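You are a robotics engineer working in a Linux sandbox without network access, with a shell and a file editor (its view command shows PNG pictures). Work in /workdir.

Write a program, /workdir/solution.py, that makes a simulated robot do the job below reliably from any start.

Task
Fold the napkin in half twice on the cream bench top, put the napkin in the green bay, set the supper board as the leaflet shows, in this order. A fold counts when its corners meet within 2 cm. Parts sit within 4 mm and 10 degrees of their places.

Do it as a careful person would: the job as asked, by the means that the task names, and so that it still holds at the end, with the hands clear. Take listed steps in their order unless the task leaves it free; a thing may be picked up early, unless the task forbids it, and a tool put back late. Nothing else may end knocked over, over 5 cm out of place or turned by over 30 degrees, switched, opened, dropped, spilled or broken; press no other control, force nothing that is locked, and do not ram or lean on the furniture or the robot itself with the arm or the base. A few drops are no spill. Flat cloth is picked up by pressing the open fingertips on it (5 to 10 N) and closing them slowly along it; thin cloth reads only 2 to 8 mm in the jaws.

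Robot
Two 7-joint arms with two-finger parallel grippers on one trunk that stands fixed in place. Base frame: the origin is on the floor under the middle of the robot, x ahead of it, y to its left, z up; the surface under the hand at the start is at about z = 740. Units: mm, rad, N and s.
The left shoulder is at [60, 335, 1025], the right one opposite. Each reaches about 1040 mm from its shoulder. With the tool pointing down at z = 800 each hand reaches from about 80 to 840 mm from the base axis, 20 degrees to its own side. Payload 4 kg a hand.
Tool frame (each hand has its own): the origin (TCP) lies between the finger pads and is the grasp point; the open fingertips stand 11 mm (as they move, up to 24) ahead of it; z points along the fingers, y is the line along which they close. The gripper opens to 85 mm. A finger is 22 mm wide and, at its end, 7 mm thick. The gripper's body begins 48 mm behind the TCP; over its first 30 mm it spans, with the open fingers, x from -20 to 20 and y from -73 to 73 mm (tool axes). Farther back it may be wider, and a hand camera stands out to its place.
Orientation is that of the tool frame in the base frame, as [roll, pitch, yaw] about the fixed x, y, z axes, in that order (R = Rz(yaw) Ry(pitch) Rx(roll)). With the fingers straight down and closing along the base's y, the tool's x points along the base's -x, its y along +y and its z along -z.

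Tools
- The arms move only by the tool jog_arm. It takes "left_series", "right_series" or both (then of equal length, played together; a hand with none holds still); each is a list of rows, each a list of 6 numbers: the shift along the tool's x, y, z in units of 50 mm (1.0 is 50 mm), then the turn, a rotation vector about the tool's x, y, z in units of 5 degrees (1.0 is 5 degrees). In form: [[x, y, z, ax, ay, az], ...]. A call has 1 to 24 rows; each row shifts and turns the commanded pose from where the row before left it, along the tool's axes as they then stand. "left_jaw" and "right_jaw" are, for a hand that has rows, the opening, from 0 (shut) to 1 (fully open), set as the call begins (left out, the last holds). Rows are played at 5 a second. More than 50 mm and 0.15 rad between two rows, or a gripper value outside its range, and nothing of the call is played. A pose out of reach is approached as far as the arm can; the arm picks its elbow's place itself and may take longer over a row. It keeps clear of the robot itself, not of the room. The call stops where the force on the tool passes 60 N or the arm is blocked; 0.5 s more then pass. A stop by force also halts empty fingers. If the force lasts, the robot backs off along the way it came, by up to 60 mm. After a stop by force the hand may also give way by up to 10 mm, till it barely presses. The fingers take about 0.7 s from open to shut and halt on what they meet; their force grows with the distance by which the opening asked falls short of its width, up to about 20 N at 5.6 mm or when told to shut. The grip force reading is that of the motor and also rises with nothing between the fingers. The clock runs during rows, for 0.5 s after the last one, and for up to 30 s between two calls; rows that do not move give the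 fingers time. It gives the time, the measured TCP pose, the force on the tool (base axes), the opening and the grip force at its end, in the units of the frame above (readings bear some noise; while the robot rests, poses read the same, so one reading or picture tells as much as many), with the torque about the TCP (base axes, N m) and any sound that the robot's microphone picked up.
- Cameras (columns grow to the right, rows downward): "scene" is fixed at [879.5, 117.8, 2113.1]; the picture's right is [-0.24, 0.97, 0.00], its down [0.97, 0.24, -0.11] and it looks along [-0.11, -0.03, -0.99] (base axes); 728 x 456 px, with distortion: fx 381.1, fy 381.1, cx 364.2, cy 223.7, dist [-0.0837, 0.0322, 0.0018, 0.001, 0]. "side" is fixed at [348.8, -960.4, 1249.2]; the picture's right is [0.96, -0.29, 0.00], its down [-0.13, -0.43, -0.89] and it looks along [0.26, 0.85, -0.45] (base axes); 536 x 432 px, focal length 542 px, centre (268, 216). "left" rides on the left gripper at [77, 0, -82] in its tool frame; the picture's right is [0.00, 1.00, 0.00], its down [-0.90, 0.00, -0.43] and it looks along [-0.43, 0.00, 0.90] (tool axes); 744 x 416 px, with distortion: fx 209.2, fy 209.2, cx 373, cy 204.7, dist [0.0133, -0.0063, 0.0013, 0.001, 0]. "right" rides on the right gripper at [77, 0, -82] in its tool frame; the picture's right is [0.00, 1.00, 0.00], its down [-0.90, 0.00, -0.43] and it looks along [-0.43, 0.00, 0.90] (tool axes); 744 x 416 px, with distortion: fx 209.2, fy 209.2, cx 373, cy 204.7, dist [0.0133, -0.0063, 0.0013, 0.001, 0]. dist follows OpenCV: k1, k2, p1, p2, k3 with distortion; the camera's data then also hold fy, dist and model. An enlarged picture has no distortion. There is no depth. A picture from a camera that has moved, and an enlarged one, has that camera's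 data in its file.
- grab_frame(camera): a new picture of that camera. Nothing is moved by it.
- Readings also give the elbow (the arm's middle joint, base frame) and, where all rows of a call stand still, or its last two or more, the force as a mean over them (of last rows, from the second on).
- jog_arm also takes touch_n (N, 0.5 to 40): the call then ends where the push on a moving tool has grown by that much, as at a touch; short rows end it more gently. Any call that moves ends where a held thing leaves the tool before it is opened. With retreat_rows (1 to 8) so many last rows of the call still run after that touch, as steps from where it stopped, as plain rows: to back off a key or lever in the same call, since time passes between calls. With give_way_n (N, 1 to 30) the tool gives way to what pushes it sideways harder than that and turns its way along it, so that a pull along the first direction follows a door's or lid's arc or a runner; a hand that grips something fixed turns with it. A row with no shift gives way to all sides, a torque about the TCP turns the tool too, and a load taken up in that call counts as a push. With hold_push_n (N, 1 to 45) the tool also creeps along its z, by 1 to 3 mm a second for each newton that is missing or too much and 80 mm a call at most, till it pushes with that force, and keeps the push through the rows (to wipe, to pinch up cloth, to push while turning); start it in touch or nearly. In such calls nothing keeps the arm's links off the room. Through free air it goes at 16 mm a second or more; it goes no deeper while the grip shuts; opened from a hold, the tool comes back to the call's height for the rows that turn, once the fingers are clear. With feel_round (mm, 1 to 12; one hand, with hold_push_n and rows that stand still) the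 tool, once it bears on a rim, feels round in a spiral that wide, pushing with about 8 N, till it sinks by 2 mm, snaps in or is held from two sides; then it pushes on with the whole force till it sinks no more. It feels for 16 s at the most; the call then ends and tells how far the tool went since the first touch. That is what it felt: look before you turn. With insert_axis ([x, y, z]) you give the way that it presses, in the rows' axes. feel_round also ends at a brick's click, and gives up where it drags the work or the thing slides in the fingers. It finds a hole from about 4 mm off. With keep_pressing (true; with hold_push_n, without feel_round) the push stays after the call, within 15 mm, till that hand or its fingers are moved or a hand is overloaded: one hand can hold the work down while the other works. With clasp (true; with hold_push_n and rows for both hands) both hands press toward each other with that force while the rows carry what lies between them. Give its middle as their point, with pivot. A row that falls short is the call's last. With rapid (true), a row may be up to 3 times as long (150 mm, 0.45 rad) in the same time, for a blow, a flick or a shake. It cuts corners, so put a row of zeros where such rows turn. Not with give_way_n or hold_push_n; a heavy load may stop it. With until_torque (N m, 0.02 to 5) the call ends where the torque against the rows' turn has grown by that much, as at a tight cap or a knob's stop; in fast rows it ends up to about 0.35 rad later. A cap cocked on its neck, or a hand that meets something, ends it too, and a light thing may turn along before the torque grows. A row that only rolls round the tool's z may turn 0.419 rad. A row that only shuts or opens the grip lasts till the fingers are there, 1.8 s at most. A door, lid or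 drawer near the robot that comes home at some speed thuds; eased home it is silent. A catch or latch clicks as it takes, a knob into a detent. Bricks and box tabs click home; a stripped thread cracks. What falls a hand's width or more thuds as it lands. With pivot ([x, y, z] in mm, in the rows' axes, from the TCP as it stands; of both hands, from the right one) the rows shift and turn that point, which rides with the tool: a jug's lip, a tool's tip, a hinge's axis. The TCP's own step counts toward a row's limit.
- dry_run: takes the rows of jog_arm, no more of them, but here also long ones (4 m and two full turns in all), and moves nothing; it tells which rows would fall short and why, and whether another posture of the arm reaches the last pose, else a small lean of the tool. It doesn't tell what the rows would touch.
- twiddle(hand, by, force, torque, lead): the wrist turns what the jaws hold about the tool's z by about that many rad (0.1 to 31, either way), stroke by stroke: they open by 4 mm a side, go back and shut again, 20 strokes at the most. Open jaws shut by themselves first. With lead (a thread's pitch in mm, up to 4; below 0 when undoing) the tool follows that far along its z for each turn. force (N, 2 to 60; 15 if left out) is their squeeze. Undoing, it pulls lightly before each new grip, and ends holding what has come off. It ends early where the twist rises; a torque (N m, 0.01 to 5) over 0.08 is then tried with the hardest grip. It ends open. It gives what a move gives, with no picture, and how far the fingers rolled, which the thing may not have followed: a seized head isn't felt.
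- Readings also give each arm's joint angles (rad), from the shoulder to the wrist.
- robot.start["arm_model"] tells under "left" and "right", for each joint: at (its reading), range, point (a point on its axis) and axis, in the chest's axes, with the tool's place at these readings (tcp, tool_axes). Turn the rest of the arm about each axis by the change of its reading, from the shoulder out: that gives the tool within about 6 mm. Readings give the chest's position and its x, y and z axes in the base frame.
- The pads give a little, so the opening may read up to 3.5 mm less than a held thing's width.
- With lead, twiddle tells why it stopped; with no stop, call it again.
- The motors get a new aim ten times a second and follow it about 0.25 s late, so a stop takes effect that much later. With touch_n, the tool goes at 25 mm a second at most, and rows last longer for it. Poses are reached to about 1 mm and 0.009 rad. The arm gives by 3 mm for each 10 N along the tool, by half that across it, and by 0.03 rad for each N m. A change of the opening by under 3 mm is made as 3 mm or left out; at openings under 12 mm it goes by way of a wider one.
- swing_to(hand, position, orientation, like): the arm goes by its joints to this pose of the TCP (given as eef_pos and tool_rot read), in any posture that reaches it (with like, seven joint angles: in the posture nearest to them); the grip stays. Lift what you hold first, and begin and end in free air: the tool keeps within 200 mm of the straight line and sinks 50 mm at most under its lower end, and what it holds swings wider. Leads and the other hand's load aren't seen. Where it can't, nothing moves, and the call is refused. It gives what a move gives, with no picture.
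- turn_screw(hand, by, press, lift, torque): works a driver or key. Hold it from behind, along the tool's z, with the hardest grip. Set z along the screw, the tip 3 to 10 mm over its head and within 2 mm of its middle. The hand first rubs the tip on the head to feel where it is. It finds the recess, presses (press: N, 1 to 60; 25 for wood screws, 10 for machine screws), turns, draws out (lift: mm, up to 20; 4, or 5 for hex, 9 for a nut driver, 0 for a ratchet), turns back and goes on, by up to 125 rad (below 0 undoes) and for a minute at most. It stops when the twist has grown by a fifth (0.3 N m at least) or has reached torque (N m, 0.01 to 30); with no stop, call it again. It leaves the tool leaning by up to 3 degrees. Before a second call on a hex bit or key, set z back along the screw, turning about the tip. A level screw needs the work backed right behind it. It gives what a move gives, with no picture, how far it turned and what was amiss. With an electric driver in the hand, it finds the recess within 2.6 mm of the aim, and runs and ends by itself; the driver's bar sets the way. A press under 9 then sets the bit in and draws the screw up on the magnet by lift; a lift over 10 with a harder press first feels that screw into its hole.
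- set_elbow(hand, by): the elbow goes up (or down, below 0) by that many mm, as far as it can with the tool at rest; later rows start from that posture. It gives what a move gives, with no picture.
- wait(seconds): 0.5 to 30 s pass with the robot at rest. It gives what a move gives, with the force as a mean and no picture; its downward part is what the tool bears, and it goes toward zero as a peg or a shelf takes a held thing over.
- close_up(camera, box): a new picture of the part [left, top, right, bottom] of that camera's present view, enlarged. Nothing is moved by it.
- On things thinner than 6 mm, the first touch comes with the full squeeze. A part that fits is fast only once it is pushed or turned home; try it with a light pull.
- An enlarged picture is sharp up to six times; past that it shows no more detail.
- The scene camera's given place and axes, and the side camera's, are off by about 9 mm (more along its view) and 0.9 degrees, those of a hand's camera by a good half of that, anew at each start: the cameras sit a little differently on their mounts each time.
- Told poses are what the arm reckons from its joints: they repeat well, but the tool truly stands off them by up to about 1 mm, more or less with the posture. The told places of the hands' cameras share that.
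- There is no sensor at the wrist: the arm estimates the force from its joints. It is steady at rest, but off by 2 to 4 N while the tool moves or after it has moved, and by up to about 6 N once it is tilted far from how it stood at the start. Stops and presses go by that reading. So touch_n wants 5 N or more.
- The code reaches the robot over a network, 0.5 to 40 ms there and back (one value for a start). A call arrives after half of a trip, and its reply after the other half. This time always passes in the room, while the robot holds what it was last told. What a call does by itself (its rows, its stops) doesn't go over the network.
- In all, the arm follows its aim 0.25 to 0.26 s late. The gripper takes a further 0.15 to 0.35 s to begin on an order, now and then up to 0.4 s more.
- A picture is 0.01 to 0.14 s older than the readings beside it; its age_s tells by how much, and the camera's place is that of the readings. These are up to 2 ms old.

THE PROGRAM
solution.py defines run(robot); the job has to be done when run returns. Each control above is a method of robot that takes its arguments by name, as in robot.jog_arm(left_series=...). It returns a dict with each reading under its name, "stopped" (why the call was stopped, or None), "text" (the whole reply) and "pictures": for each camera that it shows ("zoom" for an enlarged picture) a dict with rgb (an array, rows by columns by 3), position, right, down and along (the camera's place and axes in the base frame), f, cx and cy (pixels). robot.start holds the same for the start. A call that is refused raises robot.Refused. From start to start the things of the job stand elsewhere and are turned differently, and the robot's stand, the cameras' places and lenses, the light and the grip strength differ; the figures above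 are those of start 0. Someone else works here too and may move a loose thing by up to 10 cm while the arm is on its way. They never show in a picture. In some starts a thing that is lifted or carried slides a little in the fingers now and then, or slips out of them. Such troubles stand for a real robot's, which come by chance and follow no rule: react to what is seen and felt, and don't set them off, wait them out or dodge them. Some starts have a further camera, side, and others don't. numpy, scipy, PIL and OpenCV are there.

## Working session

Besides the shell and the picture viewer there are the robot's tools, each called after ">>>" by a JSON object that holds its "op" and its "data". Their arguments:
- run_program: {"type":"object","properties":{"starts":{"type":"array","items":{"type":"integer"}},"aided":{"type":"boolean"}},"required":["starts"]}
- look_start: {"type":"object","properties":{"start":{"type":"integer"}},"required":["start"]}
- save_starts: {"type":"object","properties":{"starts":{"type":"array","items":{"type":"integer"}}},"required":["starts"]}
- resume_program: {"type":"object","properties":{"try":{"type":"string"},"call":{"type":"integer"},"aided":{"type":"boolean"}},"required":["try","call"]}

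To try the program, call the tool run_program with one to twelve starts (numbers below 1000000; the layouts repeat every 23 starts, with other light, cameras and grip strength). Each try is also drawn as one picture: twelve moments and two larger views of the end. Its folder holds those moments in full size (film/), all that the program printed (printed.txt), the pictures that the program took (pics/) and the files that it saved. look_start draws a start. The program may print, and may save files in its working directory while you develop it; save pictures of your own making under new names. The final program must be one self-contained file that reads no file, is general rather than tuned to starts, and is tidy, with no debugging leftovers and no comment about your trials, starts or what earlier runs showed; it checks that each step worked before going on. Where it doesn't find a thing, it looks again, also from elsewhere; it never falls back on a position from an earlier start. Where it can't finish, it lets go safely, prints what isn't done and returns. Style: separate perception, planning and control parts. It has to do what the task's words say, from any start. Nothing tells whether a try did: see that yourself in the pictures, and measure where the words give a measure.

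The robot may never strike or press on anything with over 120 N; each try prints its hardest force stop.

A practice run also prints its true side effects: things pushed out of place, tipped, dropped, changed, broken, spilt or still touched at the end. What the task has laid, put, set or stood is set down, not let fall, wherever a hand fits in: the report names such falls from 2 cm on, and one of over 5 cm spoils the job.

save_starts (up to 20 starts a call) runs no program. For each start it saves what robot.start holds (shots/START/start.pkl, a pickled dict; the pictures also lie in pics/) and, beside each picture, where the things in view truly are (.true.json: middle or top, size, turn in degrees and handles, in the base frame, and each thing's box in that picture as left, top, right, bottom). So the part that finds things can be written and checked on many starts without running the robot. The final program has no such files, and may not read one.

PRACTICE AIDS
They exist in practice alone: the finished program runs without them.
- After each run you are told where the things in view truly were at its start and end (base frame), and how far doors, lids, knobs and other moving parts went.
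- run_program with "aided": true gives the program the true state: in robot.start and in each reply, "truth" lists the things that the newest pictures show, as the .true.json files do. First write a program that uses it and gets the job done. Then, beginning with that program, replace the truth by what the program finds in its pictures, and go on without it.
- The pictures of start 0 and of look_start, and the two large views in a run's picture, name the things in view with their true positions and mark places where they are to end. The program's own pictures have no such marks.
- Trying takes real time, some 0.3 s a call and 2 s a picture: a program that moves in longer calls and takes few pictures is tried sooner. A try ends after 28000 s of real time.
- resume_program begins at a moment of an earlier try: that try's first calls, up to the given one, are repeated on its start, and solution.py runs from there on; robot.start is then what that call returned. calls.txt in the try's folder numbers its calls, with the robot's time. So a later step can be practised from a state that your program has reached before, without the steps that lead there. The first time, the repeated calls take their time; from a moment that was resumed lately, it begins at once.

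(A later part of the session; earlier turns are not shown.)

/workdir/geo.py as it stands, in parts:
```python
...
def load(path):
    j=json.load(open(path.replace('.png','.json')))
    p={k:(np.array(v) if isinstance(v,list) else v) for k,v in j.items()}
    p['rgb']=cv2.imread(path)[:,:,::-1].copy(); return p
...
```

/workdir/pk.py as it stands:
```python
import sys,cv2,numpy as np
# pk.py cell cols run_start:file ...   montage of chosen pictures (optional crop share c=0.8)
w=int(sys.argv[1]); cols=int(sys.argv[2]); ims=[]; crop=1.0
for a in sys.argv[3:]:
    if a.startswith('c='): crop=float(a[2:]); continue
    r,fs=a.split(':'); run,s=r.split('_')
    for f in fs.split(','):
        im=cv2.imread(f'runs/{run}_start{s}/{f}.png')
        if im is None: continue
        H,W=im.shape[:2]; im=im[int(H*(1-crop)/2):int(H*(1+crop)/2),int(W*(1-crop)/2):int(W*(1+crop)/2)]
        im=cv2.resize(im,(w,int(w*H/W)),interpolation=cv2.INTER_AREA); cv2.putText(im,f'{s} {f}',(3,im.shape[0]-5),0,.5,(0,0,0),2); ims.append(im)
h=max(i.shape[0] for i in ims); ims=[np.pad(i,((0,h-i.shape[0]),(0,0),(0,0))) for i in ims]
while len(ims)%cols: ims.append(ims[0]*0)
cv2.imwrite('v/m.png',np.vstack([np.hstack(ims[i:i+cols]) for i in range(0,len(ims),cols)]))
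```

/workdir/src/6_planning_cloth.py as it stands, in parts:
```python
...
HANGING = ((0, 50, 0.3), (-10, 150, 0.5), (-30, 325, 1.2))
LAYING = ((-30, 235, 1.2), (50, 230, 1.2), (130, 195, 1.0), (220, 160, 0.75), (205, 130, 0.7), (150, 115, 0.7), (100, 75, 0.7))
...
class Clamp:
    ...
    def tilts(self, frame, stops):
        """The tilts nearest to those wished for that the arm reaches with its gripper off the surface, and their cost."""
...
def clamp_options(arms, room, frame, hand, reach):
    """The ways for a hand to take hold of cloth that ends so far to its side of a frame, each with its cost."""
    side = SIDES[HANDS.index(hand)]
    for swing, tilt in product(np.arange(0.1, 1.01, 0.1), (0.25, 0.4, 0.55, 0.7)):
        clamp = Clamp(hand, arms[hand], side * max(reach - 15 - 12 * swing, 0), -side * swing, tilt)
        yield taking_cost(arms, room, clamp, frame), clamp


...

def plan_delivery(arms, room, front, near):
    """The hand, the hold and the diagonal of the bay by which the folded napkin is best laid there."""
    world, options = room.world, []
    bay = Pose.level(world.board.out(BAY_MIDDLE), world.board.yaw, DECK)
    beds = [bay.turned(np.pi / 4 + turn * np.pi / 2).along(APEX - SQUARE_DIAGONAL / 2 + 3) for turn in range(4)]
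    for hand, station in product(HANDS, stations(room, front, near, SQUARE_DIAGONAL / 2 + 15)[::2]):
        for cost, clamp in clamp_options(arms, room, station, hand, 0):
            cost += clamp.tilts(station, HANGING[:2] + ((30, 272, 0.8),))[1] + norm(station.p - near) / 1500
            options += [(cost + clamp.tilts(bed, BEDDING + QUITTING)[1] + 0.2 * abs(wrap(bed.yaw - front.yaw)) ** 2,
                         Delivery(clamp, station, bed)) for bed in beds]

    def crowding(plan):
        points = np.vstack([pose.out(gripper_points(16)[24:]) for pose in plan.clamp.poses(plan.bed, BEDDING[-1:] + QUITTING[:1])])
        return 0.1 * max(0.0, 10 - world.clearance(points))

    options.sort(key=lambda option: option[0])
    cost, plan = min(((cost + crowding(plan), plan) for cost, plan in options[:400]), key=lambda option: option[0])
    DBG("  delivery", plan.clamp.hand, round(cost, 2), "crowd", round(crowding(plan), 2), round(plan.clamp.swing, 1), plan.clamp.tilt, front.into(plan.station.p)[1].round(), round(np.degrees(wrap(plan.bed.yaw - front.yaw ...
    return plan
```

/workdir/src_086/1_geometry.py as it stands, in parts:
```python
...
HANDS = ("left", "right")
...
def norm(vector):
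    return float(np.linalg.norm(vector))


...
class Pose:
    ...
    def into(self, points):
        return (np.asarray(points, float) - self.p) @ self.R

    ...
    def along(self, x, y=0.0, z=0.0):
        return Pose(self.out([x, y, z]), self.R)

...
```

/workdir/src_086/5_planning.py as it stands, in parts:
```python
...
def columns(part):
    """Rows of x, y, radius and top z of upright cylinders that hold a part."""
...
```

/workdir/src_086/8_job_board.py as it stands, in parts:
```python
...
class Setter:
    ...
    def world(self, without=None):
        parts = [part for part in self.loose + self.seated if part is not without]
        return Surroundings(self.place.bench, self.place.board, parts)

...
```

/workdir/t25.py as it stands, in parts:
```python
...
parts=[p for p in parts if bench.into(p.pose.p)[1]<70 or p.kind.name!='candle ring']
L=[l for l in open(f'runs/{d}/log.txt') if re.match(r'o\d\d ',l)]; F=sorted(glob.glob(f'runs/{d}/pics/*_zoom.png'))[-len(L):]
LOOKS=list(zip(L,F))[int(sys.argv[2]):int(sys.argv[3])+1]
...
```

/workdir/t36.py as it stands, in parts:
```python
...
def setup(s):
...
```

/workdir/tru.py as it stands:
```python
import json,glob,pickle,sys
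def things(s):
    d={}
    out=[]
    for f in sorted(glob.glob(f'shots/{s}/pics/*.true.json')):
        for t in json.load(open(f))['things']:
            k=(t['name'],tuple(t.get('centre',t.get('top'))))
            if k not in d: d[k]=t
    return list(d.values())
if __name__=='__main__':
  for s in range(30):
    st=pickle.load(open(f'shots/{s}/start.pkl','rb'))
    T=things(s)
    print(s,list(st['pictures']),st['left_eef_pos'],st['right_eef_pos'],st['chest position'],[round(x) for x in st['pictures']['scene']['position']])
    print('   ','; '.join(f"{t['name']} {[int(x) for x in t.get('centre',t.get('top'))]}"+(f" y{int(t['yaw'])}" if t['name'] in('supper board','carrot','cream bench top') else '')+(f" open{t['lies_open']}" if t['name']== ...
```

```bash
cd /workdir && cat > lg.py <<'EOF'
import sys,re,glob,json
import numpy as np
# lg.py run [starts] : compact history of the face-grasp job
def C(l):
    m=re.findall(r'\[\[-?\d+,-?\d+,-?\d+\].*\]\]',l); return np.array(json.loads(m[-1])) if m else None
def mx(c): return int(max(np.linalg.norm(a-b) for a in c for b in c))
def near(c): return '/'.join('%d,%d'%(q[0],q[2]) for q in c if q[0]<5)
def nums(s): return ','.join(str(int(float(x))) for x in s.split())
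for d in sorted(glob.glob(f'runs/{sys.argv[1]}_start*'),key=lambda d:int(d.split('start')[1])):
    s=d.split('start')[1]
    if len(sys.argv)>2 and s not in sys.argv[2:]: continue
    out=[]
    for l in open(d+'/log.txt').read().split('\n'):
        w=l.split()
        if not w: continue
        c=C(l)
        if w[0]=='pull': out.append('pull')
        elif w[0]=='pinch' and w[2]=='0.0,': out.append('MISS')
        elif w[0]=='slide': out.append('sl%d'%l.count(':'))
        elif w[0]=='hem': out.append('h['+nums(re.findall(r'\]\] \[([^\]]*)\]',l)[0])+']'+('<'+near(c)+'>' if c is not None else ''))
        elif w[0]=='shut': out.append('W'+'/'.join(re.findall(r'\((\d+\.\d), array',l))+('<'+near(c)+'>' if c is not None else ''))
        elif w[0]=='lower': out.append('L['+nums(re.findall(r'\]\] \[([^\]]*)\]',l)[0])+']')
        elif w[0]=='FOLD1':
            g=''
            if c is not None: D=np.linalg.norm(c[:,None]-c,axis=2); g='=%d/%d'%min(((D[0,1],D[2,3]),(D[0,3],D[1,2])),key=sum)
            out.append('\n    F1@%s[%s]%s'%(w[1],nums(l.split('[')[1].split(']')[0]),g))
        elif w[0]=='FOLD2': out.append('\n    F2@%s[%s]%s'%(w[1],nums(l.split('[')[1].split(']')[0]),'=%d'%mx(c) if c is not None else ''))
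        elif w[0] in('TAKEN','PEEL','TURNED','DONE'): out.append(w[0][:2]+'@'+w[1])
        elif w[0]=='diamond': out.append('dia(%s)'%','.join(w[2:5]))
        elif w[0]=='delivery': out.append('del:'+w[1][0]+w[2])
        elif w[:2]==['in','bay']: out.append('BAY'+l.split(w[2],1)[1].split('[[')[0].replace('  ',' ')+('=%d'%mx(c) if c is not None else ''))
        elif w[0]=='at' and max(int(x) for x in re.findall(r'\((\d+), \d+\.\d\)',l))>8: out.append('!at'+l.strip()[2:60])
        elif w[0]=='not' or 'STOP' in l or w[0]=='short' or l.startswith('the ') or l.startswith('no '): out.append('!'+l.strip()[:44])
    print(s,' '.join(out))
EOF
python3 lg.py 087
```

```text
0 pull MISS sl1 sl2 h[1,0]<-18,-17/-21,-17> W1.6/1.6<-24,10/-26,7> TA@98 L[2,1] 
    F1@117[2,1,3]=1/6 sl1 TU@124 h[2,4]<-18,-17/-19,-18> W2.3/2.1<-15,3/-29,7> TA@140 L[13,9] 
    F2@159[9,5]=18 del:l0.26 sl1 dia(3,-2,1) W3.2<-32,10/-36,12/-39,11/-39,12> BAY [ 6.6 -6.7] -1 -6 9 =22 DO@193
3 pull sl2 sl2 h[1,0]<-16,-21/-20,-9> W2.3/1.7<-27,10/-21,6> TA@97 L[8,1] L[5,2] L[7,2] sl2 h[1,0]<-22,-13/-18,-22> W1.7/1.7<-24,10/-30,7> TA@160 L[3,4] 
    F1@178[3,0,2]=3/1 sl1 TU@185 h[0,3]<-21,-17/-15,-24> W2.3/8.7<-30,7/-20,4> TA@200 L[3,4] 
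    F2@219[7,5]=24 del:r0.35 sl1 dia(2,0,0) W3.2<-43,12/-27,8/-30,9/-30,8> BAY [-3.3 -2.7] 1 -14 4 =22 DO@255
5 pull MISS sl1 sl2 h[2,1]<-20,-22/-19,-12> sl2 h[2,1]<-19,-22/-20,-12> !short right [11.8  5.9 54.6] [0.94, 0.46, 0. !the napkin is out of reach
7 pull sl2 sl2 h[2,0]<-16,-21/-22,-17> W1.5/1.5<-26,10/-25,10> TA@94 L[4,2] 
    F1@112[3,0,2]=4/9 sl1 TU@119 h[2,4]<-22,-20/-22,-18> W2.0/3.5<-26,10/-31,13> TA@134 L[4,2] 
    F2@152[2,4]=15 del:r0.41 sl1 dia(1,0,-1) W3.3<-41,20/-38,20/-34,16/-38,18> BAY [-3.6 -1.1] 3 -14 2 =12 DO@188
11 pull sl1 sl2 sl2 h[2,0]<-19,-18/-22,-20> !STOP 100 row 4 (left hand): the force on the W1.7/1.7<-28,6/-31,7> TA@106 L[2,3] 
    F1@125[4,1,3]=1/5 sl1 TU@132 h[0,1]<-22,-19/-24,-18> W2.0/8.7<-27,7/-32,8> TA@148 L[7,7] 
    F2@167[3,2]=13 del:r0.37 sl1 dia(3,-2,0) W3.1<-40,12/-39,12/-39,11/-38,11> BAY [-4.3 -0.3] 2 -14 3 =13 DO@203
13 pull sl1 sl2 h[1,5]<0,6/-12,-26> sl2 h[0,2]<-26,-58/-14,-19> sl1 sl2 h[1,0]<-27,-60/-11,-25> W1.6/0.0<-22,-62/-30,11> !not taken [array([ 0.9,  2.3, 21.2]), array( !short left [  5.6 -19.3  68.6] [-3.06, -0.99 W1.6/1.9<-24,-47/-31,12> TA@166 L[6,20] L[5,20] L[7,20] sl2 h[1,0]<-25,-19/-18,-23> sl2 h[0,13]<-24,-37/-17,-24> sl2 h[1,17]<-23,-59/-14,-26> !the dev time limit
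18 pull !STOP 57 row 12 (left hand): the held thing l pull sl1 sl2 sl2 h[2,0]<-18,-13/-16,-20> W1.6/1.6<-22,10/-24,10> TA@127 L[3,2] 
    F1@145[4,1,1]=3/6 sl1 TU@152 h[1,3]<-19,-20/-20,-20> W2.4/2.8<-18,7/-29,11> TA@167 L[11,8] 
    F2@185[10,4]=16 del:r0.4 sl1 dia(1,0,0) W3.2<-37,19/-38,21/-37,18/-37,19> !at (0, 22, 0.9) [(153, 2.8)] BAY [-37.1 -27. ] 19 35 47 =18 !the napkin does not lie folded in the bay
19 pull MISS sl1 sl1 sl2 sl2 h[3,1]<-19,-22/-22,-5> sl2 h[2,0]<-18,-23/-22,-6> W1.5/1.5<-31,7/-22,7> TA@144 !at (100, 75, 0.7) [(207, 1.5), (199, 1.5)] L[8,16] !at (-30, 325, 1.2) [(163, 1.5), (153, 1.5)] !at (100, 75, 0.7) [(217, 1.5), (210, 1.5)] L[22,24] !at (-30, 325, 1.2) [(146, 1.5), (141, 1.5)] !at (100, 75, 0.7) [(206, 1.5), (199, 1.5)] L[20,21] !at (6, 18, 0.7) [(68, 1.5), (49, 1.5)] sl2 h[3,1]<-5,0> sl2 h[3,0]<2,1/-7,0> !short right [13.2  4.7 54.8] [1.08, 0.52, 0. !the napkin is out of reach
```

```bash
cd /workdir; grep -n 'short\|STOP\|over ' runs/087_start{5,19,11,18,13}/log.txt | cut -c1-200; sed -n '/TAKEN/,/lower/p' runs/087_start19/log.txt | head -6 | cut -c1-200; sed -n '/delivery/,$p' runs/087_start18/log.txt | cut -c1-200; sed -n 1,3p runs/087_start19/calls.txt | cut -c1-300
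```

```text
runs/087_start5/log.txt:25:   over left -0.1 0.25 [1.02, 1.51, 1.62, 1.7, -2.58, 1.6, 3.06]
runs/087_start5/log.txt:26:  short right [11.8  5.9 54.6] [0.94, 0.46, 0.24, 2.1, 1.23, 0.87, -0.96]
runs/087_start19/log.txt:33:   over left -0.1 0.25 [2.84, -0.96, 2.42, 1.76, 0.96, -0.29, 1.45]
runs/087_start19/log.txt:34:   over right 0.1 0.25 [0.89, 0.73, -0.09, 2.02, 1.34, 1.19, -1.21]
runs/087_start19/log.txt:64:   over left -0.1 0.25 [0.92, 1.58, 1.7, 1.77, -2.64, 1.79, 3.06]
runs/087_start19/log.txt:65:  short right [13.2  4.7 54.8] [1.08, 0.52, 0.28, 1.97, 1.07, 0.93, -0.87]
runs/087_start11/log.txt:23:   over right 0.3 0.25 [1.18, 0.85, -0.09, 1.72, 1.87, 0.87, -1.08]
runs/087_start11/log.txt:24:   over left -0.3 0.25 [-1.81, 1.19, -1.24, 2.28, 0.17, -0.04, 2.7]
runs/087_start11/log.txt:26:   STOP 100 row 4 (left hand): the force on the tool passed its limit at 69 N (the readings are 
runs/087_start11/log.txt:44:   over right 0.5 0.4 [1.46, 0.9, 0.48, 1.56, 1.94, 0.24, -1.34]
runs/087_start11/log.txt:45:   over left -0.5 0.25 [-1.76, 1.35, -1.34, 2.27, 0.95, 0.14, 1.94]
runs/087_start11/log.txt:63:   over right 0.3 0.25 [1.53, 1.02, 0.45, 1.35, 1.25, 0.55, -0.68]
runs/087_start11/log.txt:66:   over bay 2.8 3 s10  z 293 292 292 291 10:3 20:11 21:14 30:2 31:4 32:11 [[190,-6,281],[191,-9,280],[190,5,280],[191,-5,279]]
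runs/087_start18/log.txt:9:   STOP 57 row 12 (left hand): the held thing left the tool; the commanded pose is now the meas
runs/087_start18/log.txt:30:   over right 0.1 0.4 [1.0, 0.72, -0.26, 1.81, 1.59, 0.92, -0.82]
runs/087_start18/log.txt:31:   over left -0.5 0.4 [-1.62, 1.08, -1.23, 2.31, -0.44, 0.04, 3.08]
runs/087_start18/log.txt:50:   over right 0.4 0.4 [1.36, 0.8, 0.28, 1.69, 1.82, 0.42, -1.14]
runs/087_start18/log.txt:51:   over left -0.6 0.4 [-1.6, 1.2, -1.3, 2.29, 0.63, 0.12, 2.04]
runs/087_start18/log.txt:69:   over right 0.1 0.4 [1.46, 0.91, 0.36, 1.39, -2.2, -0.7, 2.78]
runs/087_start18/log.txt:72:   over bay 2.8 87 s10  z 293 294 292 292 10:3 20:12 21:15 30:3 31:2 32:15 [[105,11,281],[105,8,282],[103,23,280],[105,8,280]]
runs/087_start13/log.txt:35:   over right 0.1 0.4 [0.87, 0.88, -0.6, 1.58, 1.64, 1.18, -0.68]
runs/087_start13/log.txt:36:   over left -0.4 0.4 [-1.71, 1.04, -1.21, 2.23, -0.18, 0.12, 2.86]
runs/087_start13/log.txt:43:   over right 0.1 0.4 [1.09, 0.8, -0.22, 1.59, 1.47, 0.94, -0.67]
runs/087_start13/log.txt:44:  short left [  5.6 -19.3  68.6] [-3.06, -0.99, -1.46, 2.17, -1.53, 2.04, 0.48]
runs/087_start13/log.txt:45:   over left -0.4 0.4 [-1.73, 1.12, -1.29, 2.23, 0.63, 0.14, 2.06]
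TAKEN 144
   at (-30, 325, 1.2) [(2, 1.5), (1, 1.5)]
   hang s02  z 37 350 344 29  [[-43,-120,37],[-43,-113,350],[-41,197,344],[-29,192,29]]
   at (100, 75, 0.7) [(207, 1.5), (199, 1.5)]
   lower [[-14.0, 266.0], [17.0, -187.0]] [ 8. 16.] s03  z -64 250 245 -70  [[-44,-119,-64],[-46,-113,250],[-53,196,245],[-40,193,-70]]
  delivery right 0.4 crowd 0.0 0.1 0.4 5.0 -45 [0.8, 0.8, 0.8, 0.8, 0.8, 0.9, 0.9, 0.9]
  slide {'left': [[118, 67], [68, 5]]}
   press 0.5 [(array([ 0.2, -0. , -5. ]), [0.5, -0.9, 3.1], 0)]
o10 t362 n194 0.24  box 150 154 | -388,308,-16 -388,304,-15 -388,320,-21 -387,305,-20 10:4 20:13 21:17 30:5 31:5 32:15
  diamond 194 1 0 0 [[-35,2,-16],[-35,-2,-15],[-35,14,-21],[-34,-1,-20]]
   over right 0.1 0.4 [1.46, 0.91, 0.36, 1.39, -2.2, -0.7, 2.78]
   scooped s08  z 11 12 10 10 10:3 20:13 21:16 30:2 31:2 32:15 [[-39,1,11],[-40,-2,12],[-40,14,10],[-39,-1,10]]
   shut [(3.2, array([ 1.7, -0.1,  3.6]), [0.1, -0.6, -2.3])] s09  z 19 21 18 19 10:4 20:12 21:15 30:3 31:2 32:15 [[-37,2,19],[-38,-1,21],[-37,14,18],[-37,-1,19]]
   over bay 2.8 87 s10  z 293 294 292 292 10:3 20:12 21:15 30:3 31:2 32:15 [[105,11,281],[105,8,282],[103,23,280],[105,8,280]]
   at (0, 22, 0.9) [(153, 2.8)]
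   bedded s11  z 207 208 206 206 10:3 20:13 21:16 30:2 31:2 32:15 [[28,2,195],[28,-1,196],[25,14,194],[27,-1,194]]
   at (-45, 130, 0.9) [(1, 20.0)]
o11 t412 n221 0.16  box 104 167 | -146,45,47 -154,42,45 -144,57,41 -152,51,42 10:8 20:14 21:18 30:10 31:10 32:10
  in bay 221 [-37.1 -27. ] 19 35 47 [[-115,-36,27],[-113,-44,25],[-127,-33,21],[-122,-42,22]]
the napkin does not lie folded in the bay
1 5.5 s jog_arm
2 7.6 s jog_arm
3 11.7 s jog_arm
```

```bash
cd /workdir && python3 - <<'EOF'
import pickle,numpy as np
np.set_printoptions(precision=2,suppress=True)
st=pickle.load(open('shots/0/start.pkl','rb'))
for h in ('left','right'):
    m=st['arm_model'][h]
    for k in m: print(h,k,np.array(m[k]).tolist() if k not in('point','axis') else np.array(m[k]).round(2).tolist())
EOF
ls runs/087_start19 | head -30; sed -n '140,152p' runs/087_start19/calls.txt | cut -c1-420
```

```text
left at [-0.08343, 0.34767, -0.39759, 1.51041, 0.13648, 1.31179, 2.81452]
left range [[-3.05433, 3.05433], [-2.19911, 2.19911], [-3.05433, 3.05433], [0.03491, 2.53073], [-3.05433, 3.05433], [-2.04204, 2.04204], [-3.05433, 3.05433]]
left point [[60.0, 330.0, -128.4], [59.6, 335.4, 0.0], [130.4, 347.7, 197.8], [200.1, 347.6, 396.4], [388.9, 276.6, 343.8], [485.8, 243.5, 316.6], [485.6, 243.3, 149.1]]
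left axis [[0.0, 0.0, -1.0], [-0.08, 1.0, 0.0], [0.34, 0.03, 0.94], [0.29, 0.95, -0.13], [0.91, -0.31, -0.26], [0.32, 0.95, -0.0], [-0.0, -0.0, -1.0]]
left slides [False, False, False, False, False, False, False]
left tcp [485.5, 243.3, 7.1]
left tool_axes [[-1.0, 0.0008, 0.0008], [0.0008, 1.0, -0.0002], [-0.0008, -0.0002, -1.0]]
right at [-0.18256, 0.55868, -0.83409, 1.41529, 0.41417, 1.34687, 2.47523]
right range [[-3.05433, 3.05433], [-2.19911, 2.19911], [-3.05433, 3.05433], [0.03491, 2.53073], [-3.05433, 3.05433], [-2.04204, 2.04204], [-3.05433, 3.05433]]
right point [[60.0, -330.0, -128.4], [59.0, -335.3, 0.0], [167.5, -361.8, 178.4], [274.0, -377.1, 359.3], [430.7, -246.6, 315.8], [511.9, -182.6, 292.5], [512.0, -182.3, 125.0]]
right axis [[0.0, 0.0, 1.0], [0.18, 0.98, 0.0], [-0.52, 0.1, -0.85], [-0.5, 0.77, 0.39], [-0.77, -0.6, 0.22], [-0.62, 0.79, 0.0], [-0.0, -0.0, 1.0]]
right slides [False, False, False, False, False, False, False]
right tcp [512.2, -182.2, -17.0]
right tool_axes [[-1.0, 0.0005, -0.0013], [0.0005, 1.0, 0.001], [0.0013, 0.001, -1.0]]
calls.txt
film
film.png
log.txt
o00.png
o01.png
o02.png
o03.png
o04.png
o05.png
o06.png
o07.png
o08.png
o09.png
pics
printed.txt
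s00.png
s01.png
s02.png
s03.png
s04.png
s05.png
s06.png
s07.png
solution.py
140 262.1 s jog_arm
141 263.5 s jog_arm
142 264.9 s jog_arm
143 265.8 s jog_arm
144 265.8 s close_up
145 270.6 s jog_arm
146 272.2 s jog_arm
147 272.3 s close_up
148 274.2 s jog_arm
149 275.9 s jog_arm
150 276.8 s jog_arm
151 276.8 s close_up
152 276.8 s close_up
```

```bash
cd /workdir && cat > t38.py <<'EOF'
exec(open('t36.py').read().split("if __name__")[0])
for s in (1,20):
    arms,room,front,bench=setup(s); print('==',s,[front.into(a.shoulder)[:2].round() for a in arms.values()], 'base x in E', front.R[0,:2].round(2))
    print(np.unique(np.c_[front.into(np.c_[room.world.columns[1:,:2],np.zeros(len(room.world.columns)-1)])[:,:2],room.world.columns[1:,2]].round(),axis=0).tolist())
    for hand in HANDS:
        for y in range(40,520,30):
            o=min(clamp_options(arms,room,front.along(0,y),hand,0),key=lambda o:o[0]+o[1].tilts(front.along(0,y),HANGING+LAYING)[1])
            print(hand,y,round(o[0],2),round(o[1].tilts(front.along(0,y),HANGING+LAYING)[1],2),round(o[1].swing,1),o[1].tilt,end=' | ')
        print()
EOF
python3 t38.py; python3 pk.py 600 2 087_5:film/../o03 087_19:s02,s03; ls shots/1/pics shots/20/pics
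```

```text
== 1 [array([-211.,  165.]), array([-681., -311.])] base x in E [ 0.71 -0.71]
[[37.0, -332.0, 28.0], [42.0, -4.0, 16.0], [63.0, -245.0, 28.0], [65.0, -419.0, 20.0], [65.0, -161.0, 24.0], [83.0, -76.0, 22.0], [106.0, -364.0, 8.0], [148.0, -423.0, 15.0], [156.0, -511.0, 24.0], [163.0, -424.0, 14.0], [178.0, -426.0, 13.0], [193.0, -427.0, 12.0], [208.0, -428.0, 12.0], [223.0, -430.0, 11.0], [238.0, -431.0, 10.0]]
left 40 7.99 9.46 -0.1 0.25 | left 70 9.8 7.65 -1.0 0.55 | left 100 9.28 4.03 -1.0 0.55 | left 130 9.36 0.66 -1.0 0.7 | left 160 8.51 0.14 -1.0 0.7 | left 190 4.97 0.04 -1.0 0.7 | left 220 2.39 0.04 -1.0 0.4 | left 250 0.96 0.04 -1.0 0.55 | left 280 0.74 0.02 -0.8 0.55 | left 310 0.51 0.01 -0.5 0.55 | left 340 0.4 0.01 -0.6 0.4 | left 370 0.39 0.01 -0.6 0.25 | left 400 0.02 0.0 -0.2 0.25 | left 430 0.01 0.0 -0.1 0.25 | left 460 0.01 0.0 -0.1 0.25 | left 490 0.01 0.0 -0.1 0.25 | 
right 40 0.58 0.02 0.6 0.55 | right 70 0.74 0.08 0.8 0.55 | right 100 1.28 0.23 0.9 0.7 | right 130 3.84 0.47 0.9 0.7 | right 160 6.73 0.14 0.6 0.7 | right 190 7.78 0.61 0.8 0.7 | right 220 9.58 0.75 0.7 0.7 | right 250 9.04 4.29 0.9 0.7 | right 280 10.48 3.82 0.5 0.7 | right 310 9.83 6.06 0.5 0.7 | right 340 8.92 8.14 0.7 0.55 | right 370 6.84 11.85 0.7 0.7 | right 400 3.3 19.55 0.5 0.4 | right 430 5.26 22.91 0.6 0.4 | right 460 3.06 30.39 0.6 0.4 | right 490 6.12 36.5 0.7 0.4 | 
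== 20 [array([-211.,  116.]), array([-681., -360.])] base x in E [ 0.71 -0.71]
[[25.0, -104.0, 16.0], [47.0, -188.0, 24.0], [60.0, -291.0, 28.0], [65.0, -419.0, 20.0], [84.0, -62.0, 22.0], [99.0, -503.0, 8.0], [149.0, -480.0, 15.0], [164.0, -480.0, 14.0], [174.0, -548.0, 28.0], [179.0, -479.0, 13.0], [194.0, -478.0, 12.0], [209.0, -477.0, 12.0], [224.0, -476.0, 11.0], [239.0, -476.0, 10.0], [311.0, -484.0, 24.0]]
left 40 8.97 5.29 -1.0 0.4 | left 70 9.28 1.58 -1.0 0.7 | left 100 8.76 0.26 -1.0 0.7 | left 130 6.42 0.04 -1.0 0.7 | left 160 3.14 0.04 -1.0 0.4 | left 190 1.14 0.04 -1.0 0.7 | left 220 0.74 0.02 -0.8 0.55 | left 250 0.58 0.01 -0.6 0.55 | left 280 0.44 0.01 -0.6 0.4 | left 310 0.4 0.01 -0.6 0.4 | left 340 0.1 0.0 -0.4 0.25 | left 370 0.02 0.0 -0.2 0.25 | left 400 0.01 0.0 -0.1 0.25 | left 430 0.01 0.0 -0.1 0.25 | left 460 0.01 0.0 -0.1 0.25 | left 490 0.01 0.0 -0.1 0.25 | 
right 40 0.85 0.2 0.9 0.55 | right 70 2.66 0.32 0.9 0.7 | right 100 6.7 0.13 0.5 0.7 | right 130 7.76 0.22 0.7 0.7 | right 160 8.86 0.48 0.7 0.7 | right 190 10.01 2.48 0.8 0.7 | right 220 9.82 3.89 0.8 0.7 | right 250 10.3 4.67 0.6 0.7 | right 280 9.64 7.21 0.6 0.55 | right 310 8.26 10.23 0.7 0.7 | right 340 4.32 17.64 0.5 0.4 | right 370 2.63 23.39 0.5 0.4 | right 400 3.69 27.6 0.6 0.4 | right 430 6.37 33.34 0.7 0.4 | right 460 5.85 43.37 0.7 0.4 | right 490 7.6 52.52 0.8 0.4 | 
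shots/1/pics:
000_left.json
000_left.png
000_left.true.json
000_right.json
000_right.png
000_right.true.json
000_scene.json
000_scene.png
000_scene.true.json
000_side.json
000_side.png
000_side.true.json

shots/20/pics:
000_left.json
000_left.png
000_left.true.json
000_right.json
000_right.png
000_right.true.json
000_scene.json
000_scene.png
000_scene.true.json
000_side.json
000_side.png
000_side.true.json
```

```bash
cd /workdir && for s in 0 3 18 7 11; do echo == $s; sed -n '/TURNED/,/FOLD2/p' runs/087_start$s/log.txt | grep 'hem\|scooped\|shut\|hang\|lower\|down\|FOLD2' | sed -e 's/array([^)]*), \[[^]]*\]//g' -e 's/s[0-9][0-9]  z [-0-9 ]* [0-9][0-9]:[^[]*//' | cut -c1-170; done; sed -n '/TAKEN/,/TAKEN/p' runs/087_start3/log.txt | grep lower | head -3| cut -c1-170;  grep -m3 ' hem ' runs/087_start3/log.txt; grep -i 'force' runs/087_start11/printed.txt | head -3; sed -n 22,28p runs/087_start11/log.txt | cut -c1-200
```

```text
== 0
  hem [[-25.0, 114.0], [-23.0, -34.0]] [2. 4.] [[-18,115,-17],[-19,114,-18],[284,125,3],[285,131,1]]
   scooped [[-18,115,-4],[-28,112,0],[284,125,3],[285,131,1]]
   shut [(2.3, ), (2.1, )] [[-15,116,3],[-29,112,7],[283,124,3],[284,131,1]]
   hang [[-41,116,332],[-46,111,343],[-37,121,29],[-51,114,19]]
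   lower [[46.0, 131.0], [29.0, -19.0]] [13.  9.] [[85,117,79],[75,113,88],[46,138,1],[34,127,2]]
   down [[63,132,23],[52,128,31],[46,138,1],[34,127,2]]
FOLD2 159 [9. 5.] [[51,133,3],[40,129,4],[46,138,1],[33,127,3]]
== 3
  hem [[-26.0, 199.0], [-24.0, 49.0]] [0. 3.] [[-21,200,-17],[-15,202,-24],[283,207,3],[284,207,4]]
   scooped [[-28,199,11],[-20,199,-4],[283,207,3],[284,207,4]]
   shut [(2.3, ), (8.7, )] [[-30,199,7],[-20,184,4],[283,207,3],[284,207,4]]
   hang [[-45,199,344],[-43,184,334],[-42,196,30],[-31,197,30]]
   lower [[50.0, 217.0], [36.0, 68.0]] [3. 4.] [[75,200,89],[83,185,82],[49,219,1],[53,222,1]]
   down [[57,218,31],[63,202,24],[49,219,1],[52,222,1]]
FOLD2 219 [7. 5.] [[33,219,14],[38,209,8],[49,219,1],[53,222,1]]
== 18
  hem [[-26.0, 148.0], [-25.0, -2.0]] [1. 3.] [[-19,149,-20],[-20,147,-20],[286,152,1],[285,159,1]]
   scooped [[-19,148,-1],[-29,147,3],[286,152,1],[285,159,1]]
   shut [(2.4, ), (2.8, )] [[-18,147,7],[-29,146,11],[284,152,1],[282,159,1]]
   hang [[-42,149,333],[-45,147,342],[-34,143,28],[-44,135,21]]
   lower [[47.0, 144.0], [42.0, -6.0]] [11.  8.] [[82,147,81],[74,146,88],[46,151,1],[37,140,1]]
   down [[61,143,25],[53,142,32],[46,151,1],[36,140,2]]
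FOLD2 185 [10.  4.] [[38,141,2],[35,139,3],[46,151,1],[36,140,2]]
== 7
  hem [[-26.0, 224.0], [-27.0, 74.0]] [2. 4.] [[-22,224,-20],[-22,222,-18],[283,227,2],[283,237,1]]
   scooped [[-26,222,2],[-29,220,3],[283,227,2],[283,237,1]]
   shut [(2.0, ), (3.5, )] [[-26,221,10],[-31,214,13],[278,224,2],[278,233,1]]
   hang [[-44,221,341],[-45,215,345],[-28,218,32],[-44,219,29]]
   lower [[47.0, 220.0], [46.0, 69.0]] [4. 2.] [[75,221,87],[72,215,91],[47,223,1],[43,222,2]]
   down [[55,219,30],[51,212,33],[47,223,1],[44,222,2]]
FOLD2 152 [2. 4.] [[37,219,2],[36,212,4],[47,223,1],[42,221,2]]
== 11
  hem [[-25.0, 176.0], [-19.0, 25.0]] [0. 1.] [[-22,175,-19],[-24,177,-18],[280,199,5],[282,197,1]]
   scooped [[-25,174,-1],[-31,175,0],[280,199,5],[282,197,1]]
   shut [(2.0, ), (8.7, )] [[-27,173,7],[-32,174,8],[280,199,5],[282,197,1]]
   hang [[-45,172,342],[-46,172,345],[-26,192,32],[-50,184,31]]
   lower [[41.0, 192.0], [33.0, 43.0]] [7. 7.] [[76,172,89],[74,171,92],[44,199,1],[39,190,8]]
   down [[49,190,31],[46,189,34],[44,199,1],[39,190,8]]
FOLD2 167 [3. 2.] [[36,196,3],[35,193,4],[44,202,1],[38,195,2]]
   lower [[39.0, 289.0], [27.0, -16.0]] [8. 1.] s03  z 1 90 85 1  [[23,-21,1],[77,-28,90],[81,211,85],[32,291,1]]
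   lower [[32.0, 287.0], [28.0, -19.0]] [5. 2.] s05  z 3 88 85 1  [[22,-23,3],[77,-30,88],[80,211,85],[27,289,1]]
   lower [[32.0, 288.0], [26.0, -19.0]] [7. 2.] s07  z 4 89 85 1  [[20,-23,4],[78,-27,89],[81,211,85],[27,289,1]]
  hem [[-28.0, 242.0], [-28.0, -26.0]] [1. 0.] [[207,55,1],[-16,-31,-21],[-20,210,-9],[276,284,1]]
  hem [[-25.0, 263.0], [-22.0, -46.0]] [1. 0.] [[-22,-49,-13],[187,-41,1],[168,189,6],[-18,265,-22]]
  hem [[-26.0, 199.0], [-24.0, 49.0]] [0. 3.] [[-21,200,-17],[-15,202,-24],[283,207,3],[284,207,4]]
  hem [[-29.0, 243.0], [-26.0, -66.0]] [2. 0.] [[179,-24,1],[-19,-70,-18],[-22,245,-20],[281,241,9]]
   over right 0.3 0.25 [1.18, 0.85, -0.09, 1.72, 1.87, 0.87, -1.08]
   over left -0.3 0.25 [-1.81, 1.19, -1.24, 2.28, 0.17, -0.04, 2.7]
   scooped s00  z 1 -1 -20 9  [[179,-24,1],[-28,-69,-1],[-22,245,-20],[281,241,9]]
   STOP 100 row 4 (left hand): the force on the tool passed its limit at 69 N (the readings are 
   shut [(1.7, array([ 0. , -1. , -0.1]), [-2.4, 2.7, 2.7]), (1.7, array([-0.5,  0.4,  0.7]), [-1.7, 0.7, -3.3])] s01  z 1 6 7 9  [[179,-24,1],[-28,-67,6],[-31,242,7],[281,241,9]]
TAKEN 106
```

```bash
cd /workdir && grep -h 'scooped\|shut' runs/087_start{0,3,18}/log.txt | grep -o 's[0-9][0-9] ' | tr -d '\n'; python3 pk.py 500 3 087_0:s04,s05,s07 087_18:s04,s05,s07
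```

```text
s00 s01 s04 s05 s08 s09 s00 s01 s08 s09 s12 s13 s16 s17 s00 s01 s04 s05 s08 s09 
```

View /workdir/v/m.png

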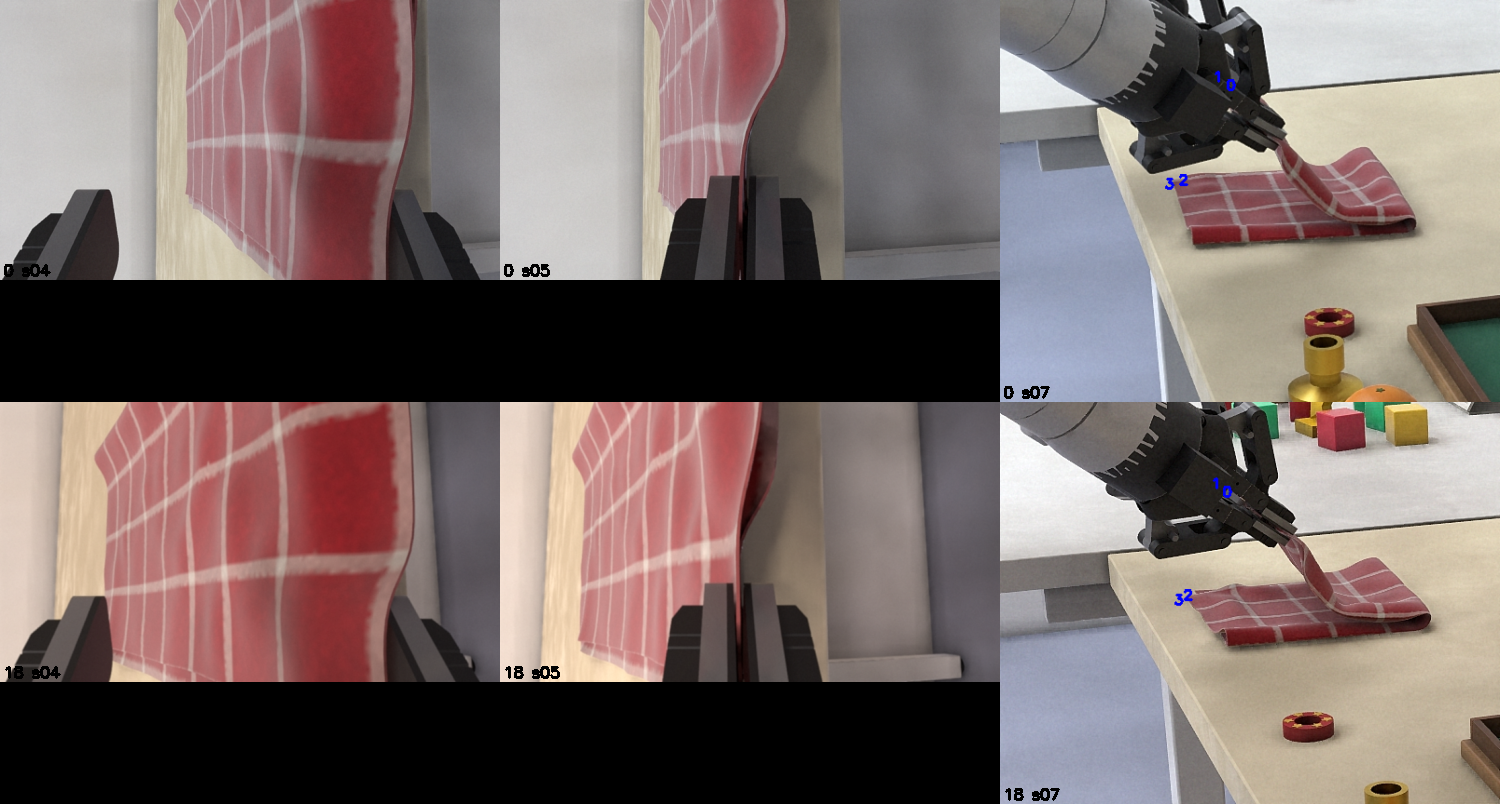

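```bash
cd /workdir && sed -n 3,36p runs/087_start13/log.txt | grep -v press | cut -c1-170; python3 pk.py 440 3 087_13:o02,o03,o04 087_3:o01,o02,o03; sed -n 94,103p runs/087_start11/calls.txt; head -c 1500 runs/087_start11/printed.txt
```

```text
  station 157.0 172.0 [0.9, 0.6, 0.6, 0.6, 0.6, 0.6, 0.7, 1.1, 2.5, 3.0]
o00 t65 n41 0.35  box 195 213 | -151,226,1 -95,199,15 -155,86,1 -283,287,1 10:64
  hems None
  pull [[81, 79], [178, 206], [323, 309], [500, 323]]
  pinch [('left', 0.6, 9.4)]
  pinch [('left', 1.9, 9.2)]
o01 t113 n64 0.60  box 247 283 | -35,356,1 -67,346,5 -63,603,-2 190,511,31 10:34
  hems ([[276.0, 428.0], [231.0, 172.0]], (0.0, 30.0))
  slide {'left': [[271, 195], [129, 94]]}
o02 t129 n73 0.84  box 298 299 | -84,236,1 -208,246,9 -207,508,1 95,453,3 
  hems ([[135.0, 330.0], [89.0, 75.0]], (0.0, 30.0))
  slide {'left': [[180, 299], [20, 285]], 'right': [[156, 82], [20, 60]]}
o03 t160 n87 0.78 CUT box 254 300 | -118,219,1 -348,224,6 -355,486,-26 -64,468,3 
  hem [[-36.0, 298.0], [-4.0, -4.0]] [1. 5.] [[230,44,1],[0,45,6],[-12,306,-26],[279,294,3]]
  slide {'left': [[14, 278], [20, 302]], 'right': [[41, 26], [20, 43]]}
o04 t191 n103 0.81 CUT box 259 301 | -110,199,1 -374,206,-58 -356,511,-19 -60,464,4 
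  hem [[-30.0, 324.0], [-25.0, 12.0]] [0. 2.] [[238,24,1],[-26,26,-58],[-14,331,-19],[283,290,4]]
o05 t193 n106 0.82  box 265 303 | -110,199,1 -374,206,-58 -356,511,-19 -60,464,4 
  hems ([[280.0, 291.0], [-10.0, 327.0]], (0.0, 30.0))
  slide {'left': [[246, 260], [284, 232]]}
o06 t207 n115 0.88  box 302 306 | -115,191,1 -379,229,-52 -319,526,1 -19,432,4 
  hems ([[24.0, 347.0], [-15.0, 56.0]], (0.0, 30.0))
  slide {'left': [[68, 314], [20, 309]], 'right': [[28, 50], [20, 36]]}
o07 t240 n131 0.81 CUT box 258 304 | -115,190,1 -375,205,-60 -353,511,-25 -62,465,4 
  hem [[-34.0, 323.0], [-29.0, 9.0]] [1. 0.] [[233,15,1],[-27,25,-60],[-11,331,-25],[281,291,4]]
   over right 0.1 0.4 [0.87, 0.88, -0.6, 1.58, 1.64, 1.18, -0.68]
   over left -0.4 0.4 [-1.71, 1.04, -1.21, 2.23, -0.18, 0.12, 2.86]
94 182.0 s close_up
95 189.7 s jog_arm
96 193.9 s jog_arm
97 197.8 s jog_arm
98 202.3 s jog_arm
99 202.3 s close_up
100 203.5 s jog_arm
101 205.6 s jog_arm
102 206.5 s jog_arm
103 207.7 s jog_arm
```

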